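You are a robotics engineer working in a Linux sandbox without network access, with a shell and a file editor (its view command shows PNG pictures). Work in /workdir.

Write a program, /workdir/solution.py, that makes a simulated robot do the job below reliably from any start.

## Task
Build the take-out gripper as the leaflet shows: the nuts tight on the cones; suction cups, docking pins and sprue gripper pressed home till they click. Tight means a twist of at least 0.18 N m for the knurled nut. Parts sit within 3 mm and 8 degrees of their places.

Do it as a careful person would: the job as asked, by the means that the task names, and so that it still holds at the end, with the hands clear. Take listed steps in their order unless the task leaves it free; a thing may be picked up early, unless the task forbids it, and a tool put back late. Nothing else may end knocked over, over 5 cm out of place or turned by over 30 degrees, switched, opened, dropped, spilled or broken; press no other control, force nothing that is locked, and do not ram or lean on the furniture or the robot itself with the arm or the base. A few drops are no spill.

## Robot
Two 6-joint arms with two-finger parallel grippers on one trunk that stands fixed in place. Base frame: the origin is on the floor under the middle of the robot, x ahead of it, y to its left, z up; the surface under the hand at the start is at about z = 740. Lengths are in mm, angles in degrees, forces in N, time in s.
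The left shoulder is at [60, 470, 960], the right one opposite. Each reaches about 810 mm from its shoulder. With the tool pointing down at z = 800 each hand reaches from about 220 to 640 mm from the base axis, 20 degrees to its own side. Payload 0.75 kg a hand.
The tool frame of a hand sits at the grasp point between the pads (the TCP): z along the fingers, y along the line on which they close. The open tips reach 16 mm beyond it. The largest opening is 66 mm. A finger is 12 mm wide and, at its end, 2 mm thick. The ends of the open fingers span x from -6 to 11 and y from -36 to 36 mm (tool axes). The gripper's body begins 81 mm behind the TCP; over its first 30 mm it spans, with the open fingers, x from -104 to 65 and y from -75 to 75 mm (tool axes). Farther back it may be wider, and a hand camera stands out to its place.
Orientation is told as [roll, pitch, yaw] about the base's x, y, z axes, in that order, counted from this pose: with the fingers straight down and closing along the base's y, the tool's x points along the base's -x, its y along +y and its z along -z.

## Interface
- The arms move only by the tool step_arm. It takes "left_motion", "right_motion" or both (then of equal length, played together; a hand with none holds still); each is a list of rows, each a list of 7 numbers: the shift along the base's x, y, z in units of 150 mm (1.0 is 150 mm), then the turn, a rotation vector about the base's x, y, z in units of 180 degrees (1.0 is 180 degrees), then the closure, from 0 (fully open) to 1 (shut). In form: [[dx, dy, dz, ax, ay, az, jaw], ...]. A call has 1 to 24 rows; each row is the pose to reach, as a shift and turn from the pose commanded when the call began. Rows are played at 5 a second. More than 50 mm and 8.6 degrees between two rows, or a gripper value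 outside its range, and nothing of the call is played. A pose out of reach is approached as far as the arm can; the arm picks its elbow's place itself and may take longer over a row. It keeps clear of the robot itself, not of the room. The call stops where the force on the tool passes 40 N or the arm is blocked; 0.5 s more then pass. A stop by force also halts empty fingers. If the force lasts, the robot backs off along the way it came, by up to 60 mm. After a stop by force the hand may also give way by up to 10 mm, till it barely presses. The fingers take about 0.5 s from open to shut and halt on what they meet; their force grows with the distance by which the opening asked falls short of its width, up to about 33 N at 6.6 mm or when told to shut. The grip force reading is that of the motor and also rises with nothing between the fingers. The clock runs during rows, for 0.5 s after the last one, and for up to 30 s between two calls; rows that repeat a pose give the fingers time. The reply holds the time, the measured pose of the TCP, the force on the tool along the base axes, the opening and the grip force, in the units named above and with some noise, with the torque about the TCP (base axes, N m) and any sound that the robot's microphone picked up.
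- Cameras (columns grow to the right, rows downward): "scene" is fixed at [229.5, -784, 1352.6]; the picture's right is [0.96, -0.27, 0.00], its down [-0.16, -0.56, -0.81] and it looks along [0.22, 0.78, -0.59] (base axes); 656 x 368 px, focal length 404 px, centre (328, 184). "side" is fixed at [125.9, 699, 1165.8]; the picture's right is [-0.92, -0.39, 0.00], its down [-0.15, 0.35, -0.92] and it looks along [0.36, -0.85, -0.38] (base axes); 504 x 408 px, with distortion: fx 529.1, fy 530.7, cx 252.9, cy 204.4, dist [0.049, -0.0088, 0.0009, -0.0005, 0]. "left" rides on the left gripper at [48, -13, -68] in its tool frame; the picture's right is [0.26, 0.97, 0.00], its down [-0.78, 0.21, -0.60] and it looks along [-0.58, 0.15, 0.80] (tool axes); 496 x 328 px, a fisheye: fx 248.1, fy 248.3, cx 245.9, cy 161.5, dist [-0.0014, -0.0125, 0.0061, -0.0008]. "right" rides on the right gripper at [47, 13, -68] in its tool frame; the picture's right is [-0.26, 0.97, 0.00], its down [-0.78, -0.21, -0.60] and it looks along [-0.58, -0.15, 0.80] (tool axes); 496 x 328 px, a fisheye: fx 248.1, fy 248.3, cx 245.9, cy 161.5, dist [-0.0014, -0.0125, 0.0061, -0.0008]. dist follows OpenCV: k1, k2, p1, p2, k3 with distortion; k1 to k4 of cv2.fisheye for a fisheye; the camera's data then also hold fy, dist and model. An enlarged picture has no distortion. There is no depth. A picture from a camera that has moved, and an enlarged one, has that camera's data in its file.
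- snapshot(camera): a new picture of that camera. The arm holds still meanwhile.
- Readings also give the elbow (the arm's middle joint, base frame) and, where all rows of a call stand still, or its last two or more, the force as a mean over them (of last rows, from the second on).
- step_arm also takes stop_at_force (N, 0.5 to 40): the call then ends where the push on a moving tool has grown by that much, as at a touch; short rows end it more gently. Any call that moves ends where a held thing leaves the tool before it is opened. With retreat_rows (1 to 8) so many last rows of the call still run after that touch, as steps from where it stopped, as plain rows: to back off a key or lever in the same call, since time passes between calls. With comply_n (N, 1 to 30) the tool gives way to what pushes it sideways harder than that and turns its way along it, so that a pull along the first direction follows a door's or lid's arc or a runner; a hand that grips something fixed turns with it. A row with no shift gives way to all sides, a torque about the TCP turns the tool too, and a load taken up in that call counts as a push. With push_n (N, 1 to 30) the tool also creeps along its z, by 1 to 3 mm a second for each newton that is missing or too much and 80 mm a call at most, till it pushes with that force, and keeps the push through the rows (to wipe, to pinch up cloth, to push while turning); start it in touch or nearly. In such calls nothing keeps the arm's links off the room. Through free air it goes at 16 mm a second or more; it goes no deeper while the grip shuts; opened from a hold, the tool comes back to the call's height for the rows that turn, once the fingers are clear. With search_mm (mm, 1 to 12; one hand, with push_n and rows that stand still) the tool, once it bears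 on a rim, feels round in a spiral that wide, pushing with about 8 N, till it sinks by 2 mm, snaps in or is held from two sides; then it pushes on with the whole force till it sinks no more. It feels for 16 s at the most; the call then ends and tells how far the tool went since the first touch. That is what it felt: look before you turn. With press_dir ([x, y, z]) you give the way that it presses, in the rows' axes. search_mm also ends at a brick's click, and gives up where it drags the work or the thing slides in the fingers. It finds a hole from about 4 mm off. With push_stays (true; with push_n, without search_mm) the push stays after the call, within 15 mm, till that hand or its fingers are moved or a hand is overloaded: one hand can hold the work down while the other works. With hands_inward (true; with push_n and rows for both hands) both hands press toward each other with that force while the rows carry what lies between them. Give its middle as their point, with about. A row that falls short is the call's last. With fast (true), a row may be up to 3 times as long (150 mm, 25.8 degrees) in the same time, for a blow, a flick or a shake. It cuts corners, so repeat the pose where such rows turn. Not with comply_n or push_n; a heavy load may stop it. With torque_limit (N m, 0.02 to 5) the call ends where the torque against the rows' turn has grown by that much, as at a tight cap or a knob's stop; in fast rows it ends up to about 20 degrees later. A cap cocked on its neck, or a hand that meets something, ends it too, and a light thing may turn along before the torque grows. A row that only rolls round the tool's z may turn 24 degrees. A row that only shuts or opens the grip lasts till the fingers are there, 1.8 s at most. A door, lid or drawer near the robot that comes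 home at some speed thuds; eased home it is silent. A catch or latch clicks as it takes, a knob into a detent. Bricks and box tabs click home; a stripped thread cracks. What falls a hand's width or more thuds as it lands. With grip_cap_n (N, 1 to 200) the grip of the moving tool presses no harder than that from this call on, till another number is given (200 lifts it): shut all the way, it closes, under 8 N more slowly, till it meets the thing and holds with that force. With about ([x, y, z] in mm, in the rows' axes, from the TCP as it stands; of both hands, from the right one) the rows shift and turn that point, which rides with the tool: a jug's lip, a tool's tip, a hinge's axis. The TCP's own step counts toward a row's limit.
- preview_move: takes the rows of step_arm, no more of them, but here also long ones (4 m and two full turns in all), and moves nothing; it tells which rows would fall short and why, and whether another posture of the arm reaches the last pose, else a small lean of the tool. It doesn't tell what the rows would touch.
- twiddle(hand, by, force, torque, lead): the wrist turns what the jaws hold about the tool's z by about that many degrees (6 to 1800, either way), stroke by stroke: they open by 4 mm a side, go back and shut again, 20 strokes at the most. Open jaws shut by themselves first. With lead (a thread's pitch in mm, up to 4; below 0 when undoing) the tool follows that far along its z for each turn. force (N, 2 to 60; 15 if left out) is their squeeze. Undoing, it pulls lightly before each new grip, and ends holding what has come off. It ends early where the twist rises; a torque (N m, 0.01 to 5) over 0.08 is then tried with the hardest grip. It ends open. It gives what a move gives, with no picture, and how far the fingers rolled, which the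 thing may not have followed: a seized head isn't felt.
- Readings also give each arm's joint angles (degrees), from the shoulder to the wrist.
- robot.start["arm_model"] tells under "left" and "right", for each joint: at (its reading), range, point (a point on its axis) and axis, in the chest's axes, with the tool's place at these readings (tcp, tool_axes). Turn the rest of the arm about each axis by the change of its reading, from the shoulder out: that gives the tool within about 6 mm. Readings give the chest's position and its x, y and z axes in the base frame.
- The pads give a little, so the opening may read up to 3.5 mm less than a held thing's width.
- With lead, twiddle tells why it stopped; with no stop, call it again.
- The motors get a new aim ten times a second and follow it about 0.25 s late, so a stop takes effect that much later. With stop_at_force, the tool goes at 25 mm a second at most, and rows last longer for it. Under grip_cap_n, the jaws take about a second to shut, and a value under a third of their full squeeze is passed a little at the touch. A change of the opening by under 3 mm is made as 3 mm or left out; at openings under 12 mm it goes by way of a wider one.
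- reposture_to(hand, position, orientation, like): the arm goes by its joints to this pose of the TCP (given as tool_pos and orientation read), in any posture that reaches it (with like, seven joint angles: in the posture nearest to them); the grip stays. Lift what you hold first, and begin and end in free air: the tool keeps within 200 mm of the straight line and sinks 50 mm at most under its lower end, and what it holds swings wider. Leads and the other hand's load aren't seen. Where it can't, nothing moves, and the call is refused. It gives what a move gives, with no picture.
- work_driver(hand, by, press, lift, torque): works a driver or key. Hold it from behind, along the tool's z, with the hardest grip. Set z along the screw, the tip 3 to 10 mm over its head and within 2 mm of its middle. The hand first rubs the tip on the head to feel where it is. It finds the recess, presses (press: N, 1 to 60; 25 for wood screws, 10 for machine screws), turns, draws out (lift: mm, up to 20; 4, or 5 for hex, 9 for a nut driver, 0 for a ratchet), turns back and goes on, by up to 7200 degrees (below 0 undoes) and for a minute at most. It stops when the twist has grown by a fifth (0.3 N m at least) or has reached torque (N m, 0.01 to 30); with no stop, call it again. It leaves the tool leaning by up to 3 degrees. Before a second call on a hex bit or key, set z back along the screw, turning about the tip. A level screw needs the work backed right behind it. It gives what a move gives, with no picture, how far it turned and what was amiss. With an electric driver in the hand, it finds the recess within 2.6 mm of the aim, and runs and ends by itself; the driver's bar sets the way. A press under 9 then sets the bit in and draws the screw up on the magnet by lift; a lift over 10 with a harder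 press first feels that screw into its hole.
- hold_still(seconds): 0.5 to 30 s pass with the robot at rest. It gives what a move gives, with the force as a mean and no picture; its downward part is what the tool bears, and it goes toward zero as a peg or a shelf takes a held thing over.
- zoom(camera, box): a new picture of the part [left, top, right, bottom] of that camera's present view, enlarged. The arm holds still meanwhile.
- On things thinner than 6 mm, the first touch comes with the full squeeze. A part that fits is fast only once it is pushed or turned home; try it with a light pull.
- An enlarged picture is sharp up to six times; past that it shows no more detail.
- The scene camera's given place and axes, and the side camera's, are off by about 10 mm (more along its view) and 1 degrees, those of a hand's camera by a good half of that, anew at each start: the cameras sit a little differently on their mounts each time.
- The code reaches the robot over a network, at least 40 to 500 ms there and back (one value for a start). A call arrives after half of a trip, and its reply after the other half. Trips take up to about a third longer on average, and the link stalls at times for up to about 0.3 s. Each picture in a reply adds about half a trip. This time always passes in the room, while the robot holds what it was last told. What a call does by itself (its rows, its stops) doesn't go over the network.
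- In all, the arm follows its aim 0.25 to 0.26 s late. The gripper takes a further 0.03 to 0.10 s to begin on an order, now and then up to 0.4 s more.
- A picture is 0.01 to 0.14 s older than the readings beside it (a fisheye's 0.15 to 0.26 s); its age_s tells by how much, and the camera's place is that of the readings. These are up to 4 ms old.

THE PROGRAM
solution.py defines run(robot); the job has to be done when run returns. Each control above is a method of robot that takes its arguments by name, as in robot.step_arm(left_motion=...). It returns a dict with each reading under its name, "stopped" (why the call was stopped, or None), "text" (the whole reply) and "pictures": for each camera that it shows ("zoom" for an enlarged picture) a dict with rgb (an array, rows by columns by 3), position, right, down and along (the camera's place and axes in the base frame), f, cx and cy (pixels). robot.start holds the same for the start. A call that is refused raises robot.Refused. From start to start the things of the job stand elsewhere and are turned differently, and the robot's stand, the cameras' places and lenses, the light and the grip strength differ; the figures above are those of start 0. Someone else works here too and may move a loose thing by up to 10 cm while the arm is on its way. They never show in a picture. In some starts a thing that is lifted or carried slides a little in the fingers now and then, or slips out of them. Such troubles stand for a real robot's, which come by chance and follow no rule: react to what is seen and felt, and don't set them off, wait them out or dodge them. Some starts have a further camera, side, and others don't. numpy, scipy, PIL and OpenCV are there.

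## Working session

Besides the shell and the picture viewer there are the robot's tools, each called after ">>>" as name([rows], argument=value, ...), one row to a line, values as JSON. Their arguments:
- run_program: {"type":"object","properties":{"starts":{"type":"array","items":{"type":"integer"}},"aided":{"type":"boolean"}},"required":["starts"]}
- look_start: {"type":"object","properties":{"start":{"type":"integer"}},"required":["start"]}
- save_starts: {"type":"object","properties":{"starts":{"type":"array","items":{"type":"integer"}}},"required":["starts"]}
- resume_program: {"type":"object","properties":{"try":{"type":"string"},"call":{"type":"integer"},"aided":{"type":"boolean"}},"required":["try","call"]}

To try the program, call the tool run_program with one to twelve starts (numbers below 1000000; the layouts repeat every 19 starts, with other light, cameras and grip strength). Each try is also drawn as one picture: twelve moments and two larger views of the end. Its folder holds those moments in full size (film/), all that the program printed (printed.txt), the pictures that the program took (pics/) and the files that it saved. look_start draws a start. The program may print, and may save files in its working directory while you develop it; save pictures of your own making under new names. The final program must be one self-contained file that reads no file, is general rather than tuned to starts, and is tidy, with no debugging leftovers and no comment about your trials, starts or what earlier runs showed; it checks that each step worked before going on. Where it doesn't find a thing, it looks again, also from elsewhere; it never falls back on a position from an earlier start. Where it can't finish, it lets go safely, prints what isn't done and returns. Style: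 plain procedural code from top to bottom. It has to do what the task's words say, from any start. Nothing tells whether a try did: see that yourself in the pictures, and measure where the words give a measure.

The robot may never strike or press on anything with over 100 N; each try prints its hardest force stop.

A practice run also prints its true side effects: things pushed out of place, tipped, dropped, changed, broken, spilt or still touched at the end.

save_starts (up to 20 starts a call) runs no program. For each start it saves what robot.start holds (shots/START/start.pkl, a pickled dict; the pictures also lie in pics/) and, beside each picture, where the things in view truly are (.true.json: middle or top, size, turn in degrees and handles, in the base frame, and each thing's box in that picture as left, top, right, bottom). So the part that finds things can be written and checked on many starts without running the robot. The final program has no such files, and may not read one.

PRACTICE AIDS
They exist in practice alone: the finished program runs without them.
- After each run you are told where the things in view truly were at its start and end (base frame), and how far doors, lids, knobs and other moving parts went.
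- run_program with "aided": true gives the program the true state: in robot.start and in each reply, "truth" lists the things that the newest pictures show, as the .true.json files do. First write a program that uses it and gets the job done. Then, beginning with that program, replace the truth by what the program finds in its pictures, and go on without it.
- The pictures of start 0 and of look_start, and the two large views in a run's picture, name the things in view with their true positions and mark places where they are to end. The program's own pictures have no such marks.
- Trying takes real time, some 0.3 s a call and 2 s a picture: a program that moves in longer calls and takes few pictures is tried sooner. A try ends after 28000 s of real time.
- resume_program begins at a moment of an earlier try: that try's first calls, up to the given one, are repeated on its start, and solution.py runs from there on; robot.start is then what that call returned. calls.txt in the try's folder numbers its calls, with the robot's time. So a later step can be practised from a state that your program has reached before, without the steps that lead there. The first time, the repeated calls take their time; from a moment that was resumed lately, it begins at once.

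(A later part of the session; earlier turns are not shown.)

View /workdir/v/a.png

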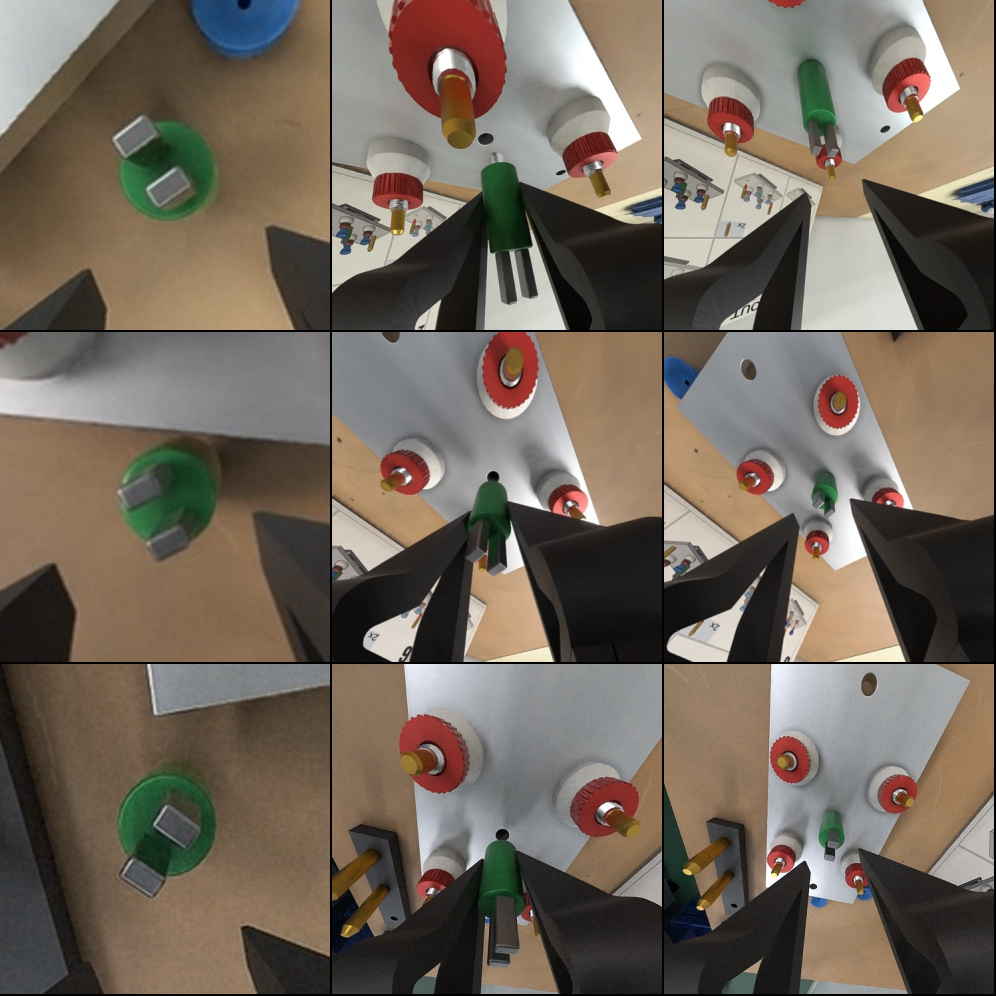

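```bash
cd /workdir; ls; wc -l src/*.py; cat build.py; cat src/a.py
```

```text
build.py
cups.py
det.pkl
hard.py
hard2.py
hard3.py
ih.py
lay.py
lib.py
mont.py
off.py
old
p0.py
pics
runs
seg.sh
shots
shp.py
sim0.py
sim1.py
solution.py
src
start0
sub.py
summ.py
t1.py
t10.py
t11.py
t2.py
t3.py
t4.py
t5.py
t6.py
t7.py
t8.py
t9.py
v
  322 src/a.py
  271 src/b.py
  232 src/b2.py
  144 src/c.py
  233 src/d.py
   61 src/dev.py
  412 src/e.py
  105 src/f.py
   20 src/x1.py
   35 src/x2.py
   34 src/x3.py
   84 src/xlib.py
 1953 total
import sys,zlib,base64
parts=[a for a in sys.argv[1:] if not a.endswith('.pkl')]
s=''.join(open(f'/workdir/src/{p}.py').read() for p in parts)
for a in sys.argv[1:]:
    if a.endswith('.pkl'): s+='\nBLOB=%r\n'%base64.b64encode(zlib.compress(open(a,'rb').read()))
open('/workdir/solution.py','w').write(s)
"""Builds the take-out gripper: cones, knurled nuts, sprue gripper, suction cups, docking pins.

Lengths are in mm and angles in radians.  Poses are true poses in the base frame: the arms'
readings are corrected by a model that is fitted to pictures of the base plate as the work goes on.
"""
from types import SimpleNamespace

import cv2
import numpy as np
from scipy.optimize import linear_sum_assignment
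from scipy.spatial.transform import Rotation

rad = np.radians
UP = np.array([0.0, 0.0, 1.0])
HANDS = ("left", "right")

# The arms.
SHOULDER = {"left": np.array([60.0, 470.0, 960.0]), "right": np.array([60.0, -470.0, 960.0])}
UPPER_ARM, FOREARM, HAND_LENGTH, ELBOW_BEND = 305.94, 300.0, 199.7, np.arctan2(60, 300)
REACH, UTMOST_REACH = 593.0, 599.0
JOINT_LOW = rad([-170, -95, 15, -150, 12, -168])
JOINT_HIGH = rad([170, 70, 170, 150, 118, 168])
PLAY = rad([0.25, 0.70, 0.48, 0.25, 0.22, 0.35])      # how far friction lets each joint trail its command
DEAD_BAND = rad([0.025, 0.025, 0.03, 0.08, 0.06, 0.15])
STIFFNESS = np.array([90.0, 260.0, 230.0, 25.0, 80.0, 10.0])      # N m per radian
FULL_OPENING = 66.0

# Spread of the error model: joint offsets, sag, camera mount (shift, turn), shoulder shift.
ARM_SPREAD = np.r_[[rad(2.5)] * 6, [rad(0.1)] * 2, [6.0] * 3, [rad(0.7)] * 3, [3.0] * 3]

W = SimpleNamespace()       # all that is known about the robot and the work


class Trouble(Exception):
    """A step did not work."""


# ---------------------------------------------------------------- geometry

def unit(v):
    return v / np.maximum(np.linalg.norm(v, axis=-1, keepdims=True), 1e-9)


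def norm(v):
    return float(np.linalg.norm(v))


def turn(vector):
    return cv2.Rodrigues(np.asarray(vector, float))[0]


def turn_vector(R):
    return Rotation.from_matrix(R).as_rotvec()


def about_z(a):
    c, s = np.cos(a), np.sin(a)
    return np.array([[c, -s, 0], [s, c, 0], [0, 0, 1.0]])


def about_y(a):
    c, s = np.cos(a), np.sin(a)
    return np.array([[c, 0, s], [0, 1.0, 0], [-s, 0, c]])


def wrap(a, period=2 * np.pi):
    return (a + period / 2) % period - period / 2


def bearing(hand, p):
    """Compass direction of a point as seen from a shoulder."""
    return np.arctan2(p[1] - SHOULDER[hand][1], p[0] - SHOULDER[hand][0])


def attitude(heading, tilt, flip=0):
    """Tool axes with the fingers leaning by tilt toward heading and closing along a level line."""
    return about_z(heading) @ about_y(np.pi - tilt) @ about_z(np.pi * flip)


# ---------------------------------------------------------------- kinematics

def chain(hand, q):
    """Tool pose, and the axis and a point of every joint."""
    R1 = about_z(q[0])
    R3 = R1 @ about_y(q[1] + q[2])
    R4 = R3 @ about_z(q[3])
    R = R4 @ about_y(q[4]) @ about_z(q[5])
    shoulder = SHOULDER[hand]
    elbow = shoulder + UPPER_ARM * (R1 @ about_y(q[1] + ELBOW_BEND))[:, 2]
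    wrist = elbow + FOREARM * R3[:, 2]
    axes = np.array([UP, R1[:, 1], R1[:, 1], R3[:, 2], R4[:, 1], R[:, 2]])
    return wrist + HAND_LENGTH * R[:, 2], R, axes, np.array([shoulder, shoulder, elbow, wrist, wrist, wrist])


def forward(hand, q):
    return chain(hand, q)[:2]


def stretch(hand, p, R):
    """The distance from shoulder to wrist.  This and what follows take single poses or stacks of them."""
    return np.linalg.norm(p - HAND_LENGTH * R[..., 2] - SHOULDER[hand], axis=-1)


def inverse(hand, p, R):
    x, y, z = (p - HAND_LENGTH * R[..., 2] - SHOULDER[hand]).T
    d = np.minimum(stretch(hand, p, R), UPPER_ARM + FOREARM - 1e-3)
    heading, slope = np.arctan2(y, x), np.arctan2(np.hypot(x, y), z)
    spare = UPPER_ARM ** 2 - FOREARM ** 2
    upper = slope - np.arccos(np.clip((d * d + spare) / (2 * UPPER_ARM * d), -1, 1))
    lower = slope + np.arccos(np.clip((d * d - spare) / (2 * FOREARM * d), -1, 1))
    c, s, cl, sl = np.cos(heading), np.sin(heading), np.cos(lower), np.sin(lower)
    M = np.einsum("ij...,...jk->ik...", [[c * cl, s * cl, -sl], [-s, c, 0 * c], [c * sl, s * sl, cl]], R)
    return np.array([heading, upper - ELBOW_BEND, lower - upper + ELBOW_BEND, np.arctan2(M[1, 2], M[0, 2]),
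                     np.arccos(np.clip(M[2, 2], -1, 1)), np.arctan2(M[2, 1], -M[2, 0])]).T


def weight_torques(q):
    """Rough torque of the arm's own weight on shoulder and elbow, N m."""
    q = q.T
    upper, lower = q[1] + ELBOW_BEND, q[1] + q[2]
    hand = np.sin(lower) * np.cos(q[4]) + np.cos(lower) * np.sin(q[4]) * np.cos(q[3])
    elbow = 4.3 * np.sin(lower) + 0.9 * hand
    return np.array([6.9 * np.sin(upper) + elbow, elbow]).T


def joint_errors(hand, q):
    model = W.arm[hand].model
    error = model[:6] + 0 * q
    error[..., 1:3] += model[6:8] * weight_torques(q)
    return error


def joints_for(hand, p, R):
    """The readings at which the tool truly has this pose."""
    q = inverse(hand, p - W.arm[hand].model[14:17], R)
    return q - joint_errors(hand, q)


def reachable(hand, p, R, reach=REACH):
    q = joints_for(hand, p, R)
    return (stretch(hand, p - W.arm[hand].model[14:17], R) < reach) & ((q > JOINT_LOW) & (q < JOINT_HIGH)).all(-1)


def true_pose(hand, q=None):
    q = W.arm[hand].q if q is None else q
    p, R = forward(hand, q + joint_errors(hand, q))
    return p + W.arm[hand].model[14:17], R


def true_camera(hand, q):
    arm = W.arm[hand]
    p, R = true_pose(hand, q)
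    return p + R @ (arm.mount_p + arm.model[8:11]), R @ turn(arm.model[11:14]) @ arm.mount_R


# ---------------------------------------------------------------- moving

def read_pose(reply, hand):
    R = Rotation.from_euler("xyz", reply[hand + "_orientation"], degrees=True).as_matrix()
    return np.array(reply[hand + "_tool_pos"], float), R @ np.diag([-1.0, 1.0, -1.0])


def note_reply(reply):
    W.reply = reply
    for hand in HANDS:
        arm = W.arm[hand]
        arm.q = inverse(hand, *read_pose(reply, hand))
        arm.gap = reply[hand + "_finger_gap"]
        if arm.held:
            p, R = true_pose(hand)
            arm.held.foot, arm.held.R = p + R @ arm.grip.foot, R @ arm.grip.R
    W.clicked = W.clicked or any(line.startswith("heard") and "snap" in line for line in reply.get("text", "").split("\n"))


def rows_along(hand, commands, fast):
    """Poses along a line of joint commands, close enough together to be rows."""
    poses = []
    for q0, q1 in zip(commands, commands[1:]):
        for n in range(1, 200):
            part = [forward(hand, q0 + (q1 - q0) * k / n) for k in range(n + 1)]
            if all(norm(a[0] - b[0]) < 46 and np.trace(a[1] @ b[1].T) > 1 + 2 * np.cos(rad(24 if fast else 8.3))
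                   for a, b in zip(part, part[1:])):
                break
        poses += part[1:]
    return poses


def play_poses(hand, poses, origin, **options):
    arm = W.arm[hand]
    rows = [[float(x) for x in (*((p - origin[0]) / 150), *(turn_vector(R @ origin[1].T) / np.pi), arm.jaw)]
            for p, R in poses]
    note_reply(W.robot.step_arm(**{hand + "_motion": rows}, **{name: value for name, value in options.items() if value}))
    return W.reply


def learn_friction(arm, before, way):
    """Each joint rests at its command less a bias and, against the way it came, its play; track both."""
    swept = np.abs(arm.q - before)
    arm.doubt[:, 0, 0] += (0.015 * swept[:3].sum() + rad(0.03)) ** 2
    arm.doubt[:, 1, 1] += rad(0.015) ** 2
    lag = arm.command - arm.q
    for j in range(6):
        h = np.array([1.0, way[j]])
        surprise = lag[j] - h @ arm.friction[j]
        if way[j] and (swept[j] > rad(0.1) or surprise * way[j] > rad(0.15)):
            noise = rad(0.2 if swept[j] > rad(4) else 0.09) ** 2
            gain = arm.doubt[j] @ h / (h @ arm.doubt[j] @ h + noise)
            arm.friction[j] += gain * surprise
            arm.doubt[j] -= np.outer(gain, h @ arm.doubt[j])
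    arm.friction[:, 1] = np.clip(arm.friction[:, 1], 0.4 * PLAY, 2 * PLAY)


def resync(arm):
    """After a stop the commanded pose is the measured one."""
    arm.command, arm.push = arm.q.copy(), 0.0
    arm.doubt[:, 0, 0] += rad(0.45) ** 2


def give_under_push(hand, q):
    """How far the joints give for each newton with which the tool pushes straight down."""
    p, _, axes, pivots = chain(hand, q)
    return -np.cross(axes, p - pivots)[:, 2] / 1000 / STIFFNESS


def drive(hand, path, rest=0, free=True, push=0.0, **options):
    """Take the joints' readings along a path, leading each joint by its friction and by a downward push."""
    arm = W.arm[hand]
    before, q, way, commands = arm.q, arm.q, np.zeros(6), [arm.command]
    plain = arm.command - arm.push * give_under_push(hand, arm.q)
    for target, force in zip(path, np.linspace(arm.push, push, len(path) + 1)[1:]):
        moving = np.abs(target - q) > DEAD_BAND
        way, q = np.where(moving, np.sign(target - q), way), np.where(moving, target, q)
        plain = np.where(moving, q + arm.friction[:, 0] + way * arm.friction[:, 1], plain)
        commands.append(plain + force * give_under_push(hand, q))
    poses = rows_along(hand, commands, options.get("fast"))
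    poses += poses[-1:] * rest
    origin = forward(hand, arm.command)
    for first in range(0, len(poses), 24):
        reply = play_poses(hand, poses[first:first + 24], origin, **options)
        if reply["stopped"] or "out of reach" in reply["text"]:
            resync(arm)
            raise Trouble(f"the {hand} hand was stopped: {reply['stopped'] or 'out of reach'}")
        origin = poses[first:first + 24][-1]
    arm.command, arm.push = commands[-1], push
    if free:
        learn_friction(arm, before, way)


def straight(hand, p, R, step=25.0):
    """Joint readings along the straight line from where the tool is to a pose."""
    p0, R0 = true_pose(hand)
    swing = turn_vector(R @ R0.T)
    n = int(max(norm(p - p0) / step, norm(swing) / rad(6))) + 1
    return [joints_for(hand, p0 + (p - p0) * k / n, turn(swing * k / n) @ R0) for k in range(1, n + 1)]


def glide(hand, p, R, step=25.0, **options):
    drive(hand, straight(hand, p, R, step), **options)


def settle(hand, p, R, tolerance=0.5, tries=4):
    """Correct the tool's pose till it is within the tolerance."""
    for _ in range(tries):
        here, axes = true_pose(hand)
        if norm(here - p) < tolerance and norm(turn_vector(axes @ R.T)) < rad(0.8):
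            break
        drive(hand, [joints_for(hand, p, R)], rest=1)


def aim(hand, p, R, point, tolerance=0.45, tries=5):
    """Bring a point of the tool over its place by small turns of the wrist, whose play matters least."""
    for _ in range(tries):
        q = W.arm[hand].q.copy()
        here, axes = true_pose(hand)
        miss = (p + R @ point - here - axes @ point)[:2]
        if norm(miss) < tolerance:
            return
        _, _, joints, pivots = chain(hand, q)
        J = np.cross(joints, here + axes @ point - pivots)[:, :2].T
        step = np.linalg.solve(J[:, 3:5].T @ J[:, 3:5] + 100 * np.eye(2), J[:, 3:5].T @ miss)
        q[3:5] += step
        if norm(turn_vector(true_pose(hand, q)[1] @ R.T)[:2]) > rad(1.2):
            q = joints_for(hand, p, R)
        drive(hand, [q], rest=1)


def order_opening(hand, opening):
    """The fingers go to this opening during the next move."""
    W.arm[hand].jaw = float(np.clip(1 - opening / FULL_OPENING, 0, 1))


def set_opening(hand, opening):
    order_opening(hand, opening)
    pose = forward(hand, W.arm[hand].command)
    if play_poses(hand, [pose] * 3, pose)["stopped"]:
        resync(W.arm[hand])


def take_over(hand):
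    """Make the pose that the arm is commanded to hold equal to the one that it reports."""
    arm = W.arm[hand]
    p, R = forward(hand, arm.q)
    angles = Rotation.from_matrix(R @ np.diag([-1.0, 1.0, -1.0])).as_euler("xyz", degrees=True)
    arm.command = arm.q.copy()
    note_reply(W.robot.reposture_to(hand=hand, position=p.tolist(), orientation=angles.tolist(),
                                    like=W.reply[hand + "_joint angles"]))


def begin(robot):
    W.robot, W.arm, W.sightings, W.parts, W.places, W.clicked = robot, {}, [], [], list_places(), False
    W.last_seen = {}
    W.plate, W.leaflet = np.array([455.0, 0.0, PLATE_Z, 0.0]), np.array([800.0, 0.0, 0.0])
    for hand in HANDS:
        p, R = read_pose(robot.start, hand)
        picture = robot.start["pictures"][hand]
        W.arm[hand] = SimpleNamespace(model=np.zeros(len(ARM_SPREAD)), command=inverse(hand, p, R), push=0.0,
                                      jaw=0.0, held=None, grip=None, friction=np.column_stack([0 * PLAY, PLAY]),
                                      doubt=np.array([np.diag([rad(0.5), 0.25 * play]) ** 2 for play in PLAY]),
                                      mount_p=R.T @ (picture["position"] - p), mount_R=R.T @ picture_axes(picture))
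    note_reply(robot.start)
    for hand in HANDS:
        take_over(hand)
```

```bash
cd /workdir; cat src/b.py src/b2.py
```

```text
# ---------------------------------------------------------------- pictures

WIDE = (70.0, 0.0, 420.0, 250.0)

# The base plate, measured from the middle of its top face.
TABLE_Z, PLATE_Z = 740.0, 790.0
PLATE_HALF = np.array([67.5, 120.0])
STUDS = [np.array([x, y, 0.0]) for x in (42.0, -42.0) for y in (43.5, -43.5)]
STUD_HEIGHT, TIP_FOOT, TIP_RADIUS = 56.25, 42.0, 3.45
HOLES, HOLE_RADIUS = [np.array([0.0, y, 0.0]) for y in (-100.0, 0.0, 100.0)], 5.25
PLATE_SPREAD = np.array([100.0, 100.0, 2.0, rad(4)])


def picture_axes(picture):
    U, _, V = np.linalg.svd(np.column_stack([picture["right"], picture["down"], picture["along"]]))
    return U @ V


def ramp(x, low, high):
    return np.clip((x - low) / (high - low), 0, 1).astype(np.float32)


def table_colour(rgb):
    x = rgb[::4, ::4].reshape(-1, 3) + 1.0
    u, v = np.log(x[:, 0] / x[:, 1]), np.log(x[:, 1] / x[:, 2])
    brown = (u > 0.12) & (u < 0.55) & (v > 0.12) & (v < 0.55) & (x[:, 0] > 50)
    return np.median(x[brown], 0) if brown.sum() > 150 else np.array([160.0, 120.0, 88.0])


def make_view(hand, picture):
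    """A picture with its camera's pose and, for each material, how much every pixel looks like it."""
    arm = W.arm[hand]
    R = picture_axes(picture) @ arm.mount_R.T
    q = inverse(hand, picture["position"] - R @ arm.mount_p, R)
    rgb = picture["rgb"].astype(np.float32)
    table = table_colour(rgb)
    soft = cv2.GaussianBlur(rgb, (0, 0), 0.8) + 6
    u = np.log(soft[..., 0] / soft[..., 1]) - np.log(table[0] / table[1])
    v = np.log(soft[..., 1] / soft[..., 2]) - np.log(table[1] / table[2])
    light = soft.mean(2) / table.mean()
    looks = {"plate": ramp(u + v, 0, -0.55) * ramp(light, 0.35, 0.75) * ramp(u + v, -1.15, -0.9),
             "gold": ramp(v, -0.15, 0.45) * ramp(u, 0.35, 0.15) * ramp(u, -0.4, -0.25),
             "white": ramp(u + v, -0.05, -0.4) * ramp(light, 0.4, 0.75) * ramp(u + v, -1.0, -0.75),
             "red": ramp(u, 0.1, 0.6) * ramp(v, 0.35, 0.15),
             "blue": ramp(u, -0.3, -0.75) * ramp(v, -0.35, -0.6),
             "green": ramp(u, -0.3, -0.75) * ramp(v, -0.25, -0.05),
             "table": ramp(np.hypot(u, v), 0.3, 0.18),
             "any": np.full(u.shape, 0.6, np.float32)}
    black = (light < 0.45) & (np.abs(u + 0.22) < 0.25) & (np.abs(v + 0.25) < 0.25)
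    fingers = cv2.morphologyEx(black.astype(np.uint8), cv2.MORPH_OPEN, np.ones((13, 13)))
    p, R = true_camera(hand, q)
    return SimpleNamespace(hand=hand, q=q, p=p, R=R, f=picture["f"], rgb=rgb, looks=looks, light=light, hidden=None,
                           centre=np.array([picture["cx"], picture["cy"]]) - 0.5, picture=picture,
                           free=cv2.dilate(fingers, np.ones((7, 7))) == 0)


def look(hand):
    return make_view(hand, W.robot.zoom(camera=hand, box=list(WIDE))["pictures"]["zoom"])


def project(view, X):
    d = (X - view.p) @ view.R
    return d[..., :2] / np.maximum(d[..., 2:], 1.0) * view.f + view.centre, d[..., 2]


def in_picture(view, uv, depth, border=3):
    height, width = view.light.shape
    return (depth > 20) & (uv > border).all(-1) & (uv < [width - 1 - border, height - 1 - border]).all(-1)


def sample(image, uv):
    uv = uv.astype(np.float32)
    return cv2.remap(image, uv[..., 0], uv[..., 1], cv2.INTER_LINEAR, borderMode=cv2.BORDER_REPLICATE)


def step_down(F):
    return (F[:, 2:-14] + F[:, 4:-12] + F[:, 6:-10] - F[:, 10:-6] - F[:, 12:-4] - F[:, 14:-2]) / 3


def find_edges(view, uv, normal, material, reach, fringe):
    """How far along its normal the edge of the material lies from each point, and how clear it is.

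    A shiny part mirrors its surroundings in a fringe of so many pixels; there any sharp edge counts.
    """
    t = np.arange(-reach - 4 - fringe, reach + 4.01, 0.5)
    points = uv[:, None] + normal[:, None] * t[None, :, None]
    F = np.zeros(points.shape[:2], np.float32)
    for name in set(material):
        F[material == name] = sample(view.looks[name], points[material == name])
    drop, t = step_down(F), t[8:-8]
    if fringe:
        colour = np.log(sample(view.rgb, points) + 12)
        sharp = np.linalg.norm(colour[:, 5:-11] + colour[:, 7:-9] - colour[:, 9:-7] - colour[:, 11:-5], axis=2)
        behind = np.max([np.roll(F, k, 1) for k in range(2 * fringe + 1)], 0)[:, 6:-10]
        drop = 0.4 * np.maximum(drop, 0) + 0.6 * np.tanh(sharp / 0.5) * behind * (1 - 0.6 * F[:, 14:-2])
        drop, t = drop[:, 2 * fringe:], t[2 * fringe:]
    best = np.argmax(drop * (1 - 0.4 * (t / reach) ** 2), 1)
    near = np.arange(-3, 3.01, 0.5)
    C = sample(view.rgb, uv[:, None] + normal[:, None] * (t[best][:, None] + near)[..., None])
    contrast = unit(C[:, :3].mean(1) - C[:, -3:].mean(1))
    weight = np.maximum(-np.einsum("ntc,nc->nt", np.diff(C, axis=1), contrast), 0) ** 2 + 1e-6
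    return t[best] + (weight * (near[1:] - 0.25)).sum(1) / weight.sum(1), drop[np.arange(len(uv)), best]


def measure_edges(view, X, tangent, outward, material, reach, fringe=0):
    """Compare the edges of a model with the picture; the Jacobian is that of a shift of each point."""
    uv, depth = project(view, X)
    seen = in_picture(view, uv, depth)
    seen[seen] = view.free[uv[seen, 1].astype(int), uv[seen, 0].astype(int)]
    if seen.sum() < 8:
        return None
    X, uv, depth = X[seen], uv[seen], depth[seen]
    normal = unit(project(view, X + 0.1 * tangent[seen])[0] - uv)[:, ::-1] * [1, -1]
    normal *= np.sign(((project(view, X + 0.1 * outward[seen])[0] - uv) * normal).sum(1))[:, None]
    offset, strength = find_edges(view, uv, normal, material[seen], reach, fringe)
    J = np.column_stack([normal, -((uv - view.centre) * normal).sum(1) / view.f]) * (view.f / depth)[:, None]
    return SimpleNamespace(X=X, uv=uv, offset=offset, strength=strength, J=J @ view.R.T)


def robust_step(edges, J, reach, prior, so_far):
    """One step of a fit to edges, of which some may be false."""
    step, spread = np.zeros(J.shape[1]), max(0.6, reach / 4)
    for k in range(8):
        miss = (edges.offset - J @ step) / (spread * (3 if k < 2 else 1))
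        weight = ramp(edges.strength, 0.08, 0.28) / (1 + miss ** 2) ** 2 / spread ** 2
        edges.information = J.T @ (J * weight[:, None])
        step = np.linalg.solve(edges.information + prior, J.T @ (weight * edges.offset) - prior @ so_far)
    edges.good = (np.abs(edges.offset - J @ step) < 1.2) & (edges.strength > 0.15)
    return step


def circle(centre, radius, n, R=np.eye(3)):
    a = np.arange(n) * 2 * np.pi / n
    outward = np.outer(np.cos(a), R[:, 0]) + np.outer(np.sin(a), R[:, 1])
    return centre + radius * outward, np.cross(R[:, 2], outward), outward


def frustum_outline(eye, foot, R, z0, r0, z1, r1, n=24):
    """Points, tangents and outward directions along the outline of a frustum."""
    axis, slope, pieces = R[:, 2], (r0 - r1) / (z1 - z0), []
    for z, r, sign in ((z0, r0, -1), (z1, r1, 1)):
        X, tangent, outward = circle(foot + z * axis, r, n, R)
        face_seen = (eye - X) @ axis * sign > 0
        rim = face_seen != (((eye - X) * (outward + slope * axis)).sum(1) > 0)
        pieces.append((X[rim], tangent[rim], np.where(face_seen[rim, None], outward[rim], sign * axis)))
    e = (eye - foot - z0 * axis) @ R
    cosine = (r0 - slope * e[2]) / max(np.hypot(e[0], e[1]), 1e-6)
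    if abs(cosine) < 0.97:
        m = max(1, int((z1 - z0) / 1.5))
        for sign in (1, -1):
            a = np.arctan2(e[1], e[0]) + sign * np.arccos(cosine)
            outward = R @ [np.cos(a), np.sin(a), 0]
            low, high = foot + z0 * axis + r0 * outward, foot + z1 * axis + r1 * outward
            pieces.append((low + np.outer((np.arange(m) + 0.5) / m, high - low),
                           np.tile(unit(high - low), (m, 1)), np.tile(outward, (m, 1))))
    return [np.vstack(x) for x in zip(*pieces)]


# ---------------------------------------------------------------- the plate, and the arms' errors

def on_plate(point):
    return W.plate[:3] + about_z(W.plate[3]) @ point


def plate_edges(eye):
    """The plate's rim, its holes and the brass tips of its studs."""
    R, pieces = about_z(W.plate[3]), []
    corners = [on_plate(np.r_[PLATE_HALF * s, 0]) for s in ((1, 1), (-1, 1), (-1, -1), (1, -1))]
    for a, b in zip(corners, corners[1:] + corners[:1]):
        m, along = int(norm(b - a) / 4), unit(b - a)
        pieces.append((a + np.outer((np.arange(m) + 0.5) / m, b - a), np.tile(along, (m, 1)),
                       np.tile(np.cross(along, UP), (m, 1)), ["plate"] * m))
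    for hole in HOLES:
        X, tangent, outward = circle(on_plate(hole), HOLE_RADIUS, 16)
        pieces.append((X, tangent, -outward, ["plate"] * 16))
    for stud in STUDS:
        foot, top = on_plate(stud), STUD_HEIGHT - 2
        X, tangent, outward = frustum_outline(eye, foot, R, TIP_FOOT + 1, TIP_RADIUS, top, TIP_RADIUS)
        keep = np.abs(tangent[:, 2]) > 0.5
        pieces.append((X[keep], tangent[keep], outward[keep], ["gold"] * keep.sum()))
        X, tangent, outward = frustum_outline(eye, foot, R, top, TIP_RADIUS, STUD_HEIGHT, TIP_RADIUS - 1.2, 16)
        keep = ((eye - X) * (X - foot))[:, :2].sum(1) < 0
        pieces.append((X[keep], tangent[keep], outward[keep], ["gold"] * keep.sum()))
    return [np.concatenate(x) for x in zip(*pieces)]


def fit_camera(view, reaches, shift, swing):
    """The view with its camera moved so that the plate falls on its picture."""
    fitted, x = SimpleNamespace(**vars(view)), np.zeros(6)
    prior = np.diag([shift ** -2] * 3 + [swing ** -2] * 3)
    for reach in reaches:
        edges = measure_edges(fitted, *plate_edges(fitted.p), reach)
        if edges is None:
            return None
        x += robust_step(edges, -np.column_stack([edges.J, np.cross(edges.X - fitted.p, edges.J)]), reach, prior, x)
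        fitted.p, fitted.R = view.p + x[:3], turn(x[3:]) @ view.R
    fitted.edges = edges
    return fitted


def search_plate(view, span):
    """Look for the plate's shape in a top view of the picture, then fit the camera to it."""
    def grid(half_x, half_y):
        return np.meshgrid(np.arange(-half_x, half_x + 1, 2.5), np.arange(-half_y, half_y + 1, 2.5), indexing="ij")

    gx, gy = grid(100 + span, 150 + span)
    uv, depth = project(view, W.plate[:3] + np.stack([gx, gy, 0 * gx], -1))
    top = sample((view.looks["plate"] * 2 - 1) * view.free, uv) * in_picture(view, uv, depth)
    tx, ty = grid(100, 150)
    guesses = []
    for yaw in rad([-8, -4, 0, 4, 8]):
        for scale in (0.9, 1.0, 1.1):
            local = np.stack([tx, ty, 0 * tx], -1) @ about_z(yaw + W.plate[3]) / scale
            outside = (np.abs(local[..., :2]) - PLATE_HALF).max(-1)
            shape = np.select([outside < -18, outside < 0, outside < 18], [0.3, 1.0, -1.0]) / scale ** 2
            score = cv2.matchTemplate(top.astype(np.float32), shape.astype(np.float32), cv2.TM_CCORR)
            i, j = np.unravel_index(score.argmax(), score.shape)
            guesses.append((score[i, j], i * 2.5 - span, j * 2.5 - span, yaw, scale))
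    fits = []
    for _, dx, dy, yaw, scale in sorted(guesses, reverse=True)[:4]:
        moved = SimpleNamespace(**vars(view))
        moved.p = W.plate[:3] + about_z(-yaw) @ (view.p - W.plate[:3] - [dx, dy, 0]) / scale
        moved.R = about_z(-yaw) @ view.R
        fits.append(fit_camera(moved, (20, 14, 9, 6, 4, 3, 2), 30.0, rad(6)))
    return max(filter(None, fits), key=lambda fit: fit.edges.good.sum(), default=None)


def fit_models():
    """Fit both arms' error models and the plate's place to all sightings of the plate."""
    n = len(ARM_SPREAD)
    spread = np.r_[ARM_SPREAD, ARM_SPREAD, PLATE_SPREAD]
    for sweep in range(4):
        x = np.r_[W.arm["left"].model, W.arm["right"].model, W.plate]
        H = np.diag(spread ** -2)
        g = H @ (np.r_[np.zeros(2 * n), W.plate[:2], PLATE_Z, 0] - x)
        for seen in W.sightings:
            p, R = true_camera(seen.hand, seen.q)
            _, tool, axes, points = chain(seen.hand, seen.q + joint_errors(seen.hand, seen.q))
            joints = np.vstack([np.cross(axes, p - points).T, axes.T])
            zero, first = np.zeros((3, 3)), HANDS.index(seen.hand) * n
            J = np.zeros((6, 2 * n + 4))
            J[:, first:first + n] = np.hstack([joints, joints[:, 1:3] * weight_torques(seen.q),
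                                               np.block([[tool, zero, np.eye(3)], [zero, tool, zero]])])
            J[:3, -4:-1] = -np.eye(3)
            J[:, -1] = -np.r_[np.cross(UP, p - W.plate[:3]), UP]
            seen.miss = np.r_[on_plate(seen.p) - p, turn_vector(about_z(W.plate[3]) @ seen.R @ R.T)]
            weight = seen.weight / (1 + seen.miss @ seen.weight @ seen.miss / 25) ** (0.5 if sweep else 0)
            H, g = H + J.T @ weight @ J, g + J.T @ weight @ seen.miss
        x += np.linalg.solve(H, g)
        W.arm["left"].model, W.arm["right"].model, W.plate = x[:n], x[n:2 * n], x[2 * n:]
    W.covariance = np.linalg.inv(H)


def sight_plate(view, span=0):
    """Use the plate in a picture to improve the error model; gives the camera as fitted, or None."""
    clear = without(view, raised_parts(view))
    fitted = search_plate(clear, span) if span else fit_camera(clear, (7, 5, 3, 2), 4.0, rad(1.5))
    if fitted is None or fitted.edges.good.sum() < max(60, 0.4 * len(fitted.edges.good)):
        log('   no plate', fitted and (fitted.edges.good.sum(), len(fitted.edges.good)))  #D
        return None
    own = np.linalg.inv(fitted.edges.information + 1e-6 * np.eye(6)) * 4
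    back = about_z(-W.plate[3])
    seen = SimpleNamespace(hand=view.hand, q=view.q, p=back @ (fitted.p - W.plate[:3]), R=back @ fitted.R,
                           weight=np.linalg.inv(own + np.diag([0.3 ** 2] * 3 + [rad(0.08) ** 2] * 3)))
    W.sightings.append(seen)
    fit_models()
    view.p, view.R = true_camera(view.hand, view.q)
    log('   plate', fitted.edges.good.sum(), len(fitted.edges.good), seen.miss[:3], np.degrees(seen.miss[3:]))  #D
    return seen

# ---------------------------------------------------------------- the parts in pictures

# Outlines as (height, radius) from the foot up.
SHAPES = {"cone": [(0, 17.9), (12, 17.9), (22, 13)],
          "nut": [(0, 13), (14, 13)],
          "cup": [(0, 9), (13, 9), (13.01, 13), (17.5, 7.5), (26, 14.3)],
          "sprue": [(12, 11), (58, 11)],
          "pin": [(13, 8), (73, 8), (83, 4)]}
MATERIAL = {"cone": "white", "nut": "red", "cup": "blue", "sprue": "green", "pin": "gold"}
INNER_RIMS = {"cone": (5.45, 13.0)}
TABLE_AROUND = {"cone": 0.7, "nut": 0.7, "cup": 0.55, "sprue": 0.5, "pin": 0.0}
JAW_TOP, JAW_OFFSET, JAW_HALF = 81.0, 7.0, np.array([4.0, 2.5])
LEVEL = np.eye(3)
FIXED = 1e-4
RACK_FLOOR = 745.0


def middle_of(kind):
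    return np.array([0, 0, (SHAPES[kind][0][0] + SHAPES[kind][-1][0]) / 2])


def part_outline(kind, eye, foot, R):
    shape = SHAPES[kind]
    pieces = [frustum_outline(eye, foot, R, *a, *b, 48) for a, b in zip(shape, shape[1:]) if b[0] - a[0] > 0.1]
    X, tangent, outward = [np.vstack(x) for x in zip(*pieces)]
    beside = (X + 0.4 * outward - foot) @ R
    ray = beside[:, None] + unit((X - eye) @ R)[:, None] * np.arange(-40, 40.1, 0.7)[None, :, None]
    radius = np.interp(ray[..., 2], *zip(*shape), left=0, right=0)
    clear = (np.hypot(ray[..., 0], ray[..., 1]) >= radius).all(1)
    pieces = [(X[clear], tangent[clear], outward[clear], [MATERIAL[kind]] * clear.sum())]
    top = foot + shape[-1][0] * R[:, 2]
    if norm(eye - top) < 130 and unit(eye - top) @ R[:, 2] > 0.3:
        pieces += [(*circle(top, radius, 24, R), ["any"] * 24) for radius in INNER_RIMS.get(kind, ())]
    return [np.concatenate(x) for x in zip(*pieces)]


def fit_part(view, kind, foot, R, frame, spread, reach, pinch=1.0):
    """Fit a part's pose to its outline; spread tells how far it may shift and turn along the frame's axes.

    A soft part is squeezed along the frame's y to the share of its width that pinch gives.
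    """
    squeeze = frame @ np.diag([1.0, pinch, 1.0]) @ frame.T
    x, prior = np.zeros(6), np.diag(np.asarray(spread, float) ** -2)
    middle = middle_of(kind)
    fit = SimpleNamespace(kind=kind, foot=foot, R=R)
    scale = view.f / norm(foot + R @ middle - view.p)
    for reach in np.geomspace(max(reach * scale, 4), 2.5, 6):
        X, tangent, outward, material = part_outline(kind, np.linalg.solve(squeeze, view.p - fit.foot), 0 * UP, fit.R)
        edges = measure_edges(view, fit.foot + X @ squeeze, tangent @ squeeze, outward, material, reach, int(3 * scale) + 1)
        if edges is None:
            return None
        lever = edges.X - fit.foot - fit.R @ middle
        x += robust_step(edges, np.hstack([edges.J @ frame, np.cross(lever, edges.J) @ frame]), reach, prior, x)
        fit.R = turn(frame @ x[3:]) @ R
        fit.foot = foot + R @ middle + frame @ x[:3] - fit.R @ middle
    fit.edges, fit.share, fit.scale = edges, edges.good.sum() / len(X), scale
    return fit


def paint_hull(view, mask, points):
    uv, depth = project(view, points)
    if depth.min() > 5:
        cv2.fillConvexPoly(mask, cv2.convexHull((uv * 8).round().clip(-1e5, 1e5).astype(np.int32)), 1, shift=3)


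def silhouette(view, kind, foot, R):
    mask = np.zeros(view.light.shape, np.uint8)
    rings = [circle(foot + z * R[:, 2], r, 16, R)[0] for z, r in SHAPES[kind]]
    for a, b in zip(rings, rings[1:]):
        paint_hull(view, mask, np.vstack([a, b]))
    return mask


def without(view, mask):
    return SimpleNamespace(**dict(vars(view), free=view.free & ~mask))


def raised_parts(view):
    """The pixels of the parts that are mounted or in a hand."""
    mask = np.zeros(view.light.shape, np.uint8)
    for part in W.parts:
        if not is_loose(part):
            mask |= silhouette(view, part.kind, part.foot, part.R)
    return cv2.dilate(mask, np.ones((7, 7))) > 0


def behind_plate(view):
    """The pixels in which the plate, or something raised, hides the table."""
    if view.hidden is None:
        mask = np.zeros(view.light.shape, np.uint8)
        for x in np.linspace(-1, 1, 5)[:-1]:
            for y in np.linspace(-1, 1, 7)[:-1]:
                paint_hull(view, mask, np.array([on_plate(np.r_[(PLATE_HALF + 1.5) * (x + dx, y + dy), z])
                                                 for dx in (0, 1 / 2) for dy in (0, 1 / 3) for z in (0, -13)]))
        for stud in STUDS:
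            paint_hull(view, mask, np.vstack([circle(on_plate(stud + z * UP), 6.5, 8)[0] for z in (0, STUD_HEIGHT)]))
        view.hidden = (mask > 0) | raised_parts(view)
    return view.hidden


def likeness(view, kind, foot, R):
    """The share of a part that could be seen, how much of that has its colour, and the same for a rim round it."""
    mask = silhouette(view, kind, foot, R)
    width = 2 * int(2.5 * view.f / norm(foot - view.p)) + 5
    rim = (cv2.dilate(mask, np.ones((width, width))) > cv2.dilate(mask, np.ones((3, 3)))) & view.free
    inside = (mask > 0) & view.free
    uv, depth = project(view, part_points(kind, foot, R))
    if inside.sum() < 15 or rim.sum() < 15:
        return SimpleNamespace(seen=0.0, inside=0.0, rim=0.0, table=0.0, bare=0.0)
    colour, table = view.looks[MATERIAL[kind]], view.looks["table"]
    return SimpleNamespace(seen=inside.sum() / mask.sum() * in_picture(view, uv, depth).mean(),
                           inside=colour[inside].mean(), rim=colour[rim].mean(),
                           table=table[rim].mean(), bare=table[inside].mean())


def table_view(view, kind):
    """The view without the pixels in which a loose part of this kind can't be made out."""
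    return without(view, raised_parts(view) if kind == "sprue" else behind_plate(view))


def blobs(view, kind, floor):
    """Where a part's middle would be, at its height over the floor, for each patch of its colour."""
    mask = ((view.looks[MATERIAL[kind]] > 0.5) & view.free).astype(np.uint8)
    count, _, stats, centres = cv2.connectedComponentsWithStats(cv2.morphologyEx(mask, cv2.MORPH_OPEN, np.ones((3, 3))))
    for area, centre in zip(stats[1:, cv2.CC_STAT_AREA], centres[1:]):
        ray = view.R @ np.r_[(centre - view.centre) / view.f, 1.0]
        if ray[2] < -0.4 * norm(ray):
            depth = (floor + middle_of(kind)[2] - view.p[2]) / ray[2]
            point = view.p + depth * ray
            if 100 < area * (depth / view.f) ** 2 / norm(ray) < 2600 and 180 < point[0] < 800 and abs(point[1]) < 620:
                yield point


def standing_part(view, kind, foot, reach):
    """The fit of a part that stands upright near this point, if there is one."""
    best = None
    for _ in range(3):
        fit = fit_part(view, kind, foot, LEVEL, LEVEL, [reach, reach, 0.3, FIXED, FIXED, FIXED], reach)
        if fit is None:
            break
        fit.like = likeness(view, kind, fit.foot, LEVEL)
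        fit.quality = fit.share * fit.like.inside * min(fit.scale, 2.0)
        best = fit if best is None or fit.quality > best.quality else best
        if norm(fit.foot - foot) < reach / 3:
            break
        foot = np.r_[fit.foot[:2], foot[2]]
    if best and best.share > 0.3 and best.like.seen > 0.45 and best.like.inside > 0.5 and best.like.rim < 0.3:
        return best
    return None


def is_loose(part):
    return part.place is None and not any(W.arm[hand].held is part for hand in HANDS)


def loose_parts(kind):
    return [part for part in W.parts if part.kind == kind and is_loose(part)]


def forget(part):
    W.parts[:] = [other for other in W.parts if other is not part]
    W.last_seen[part.kind] = np.r_[part.foot[:2], TABLE_Z]


def missing(kind):
    """How many parts of a kind are not accounted for."""
    return sum(place.kind == kind for place in W.places) - sum(part.kind == kind for part in W.parts)


def notice(view):
    """Bring the list of loose parts up to date with a picture."""
    for kind in SHAPES:
        if not loose_parts(kind) and missing(kind) <= 0:
            continue
        open_view, floor = table_view(view, kind), RACK_FLOOR if kind == "pin" else TABLE_Z
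        for part in loose_parts(kind):
            like = likeness(open_view, kind, part.foot, part.R)
            if like.seen > 0.7 and like.inside < 0.1 and like.bare > 0.75:
                forget(part)
        for point in blobs(open_view, kind, floor):
            fit = standing_part(open_view, kind, np.r_[point[:2], floor], 12)
            if fit is None or fit.like.table < TABLE_AROUND[kind] or leaflet_distance(fit.foot) < 5:
                continue
            fit.foot[2] = floor
            known = [part for part in loose_parts(kind) if norm(part.foot - fit.foot) < (35 if kind == "sprue" else 25)]
            if not known:
                W.parts.append(SimpleNamespace(kind=kind, foot=fit.foot, R=LEVEL, place=None, quality=fit.quality,
                                               setbacks=0, tight=False))
            elif fit.quality > min(known[0].quality, 0.7):
                known[0].foot, known[0].quality = fit.foot, fit.quality


def jaw_turn(view, foot):
    """By how much the upright sprue gripper is turned, and how clearly the tops of its jaws were seen."""
    side = np.linspace(-0.7, 0.7, 4)
    rim = np.array([(s, sign) for s in side for sign in (1, -1)] + [(sign, s) for s in side for sign in (1, -1)])
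    outward = np.where(np.abs(rim) == 1, rim, 0)
    grey = cv2.GaussianBlur(np.log(view.light) * 0.5 + view.looks["white"], (0, 0), 0.7)
    shifts = np.array([(x, y, 0.0) for x in np.arange(-2.5, 2.6, 0.5) for y in np.arange(-2.5, 2.6, 0.5)])
    scores, turns = [], rad(np.arange(-90, 90, 1.5))
    for angle in turns:
        sides = []
        for step in (-0.6, 0.6):
            flat = np.vstack([rim * JAW_HALF + step * outward + (0, y) for y in (JAW_OFFSET, -JAW_OFFSET)])
            X = foot + np.column_stack([flat, np.full(len(flat), JAW_TOP)]) @ about_z(angle).T
            sides.append(sample(grey, project(view, X + shifts[:, None])[0]))
        scores.append(np.tanh((sides[0] - sides[1]) / 0.2).mean(1).max())
    return turns[np.argmax(scores)], max(scores)


def find_leaflet(views):
    """Place the leaflet's front edge on the border of the bare table behind the plate."""
    def ground(xs, ys):
        gx, gy = np.meshgrid(np.arange(*xs, 3.0), np.arange(*ys, 3.0), indexing="ij")
        return np.stack([gx, gy, 0 * gx], -1)

    area = ground((40, 380), (-420, 420)) + [*W.plate[:2], TABLE_Z]
    bare = np.full(area.shape[:2], -2.0, np.float32)
    for view in views:
        uv, depth = project(view, area)
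        seen = in_picture(view, uv, depth) & (sample((view.free & ~behind_plate(view)).astype(np.float32), uv) > 0.9)
        bare[seen] = np.maximum(bare, 2 * sample(cv2.blur(view.looks["table"], (5, 5)), uv) - 1)[seen]
    bare[bare < -1] = 0
    patch, guesses = ground((-75, 120), (-270, 270)), []
    for yaw in rad(np.arange(-14, 14.1, 1)):
        x, y, _ = np.moveaxis(patch @ about_z(yaw), -1, 0)
        outside = np.maximum(-x, np.abs(y) - LEAFLET_HALF_WIDTH)
        shape = np.sign(outside) * (np.abs(outside) < 24) * (x < 70)
        score = cv2.matchTemplate(bare, shape.astype(np.float32), cv2.TM_CCORR)
        i, j = np.unravel_index(score.argmax(), score.shape)
        guesses.append((score[i, j], *(area[i, j] - patch[0, 0])[:2], yaw))
    W.leaflet = np.array(max(guesses)[1:]) - [LEAFLET_LIP, 0, 0]
```

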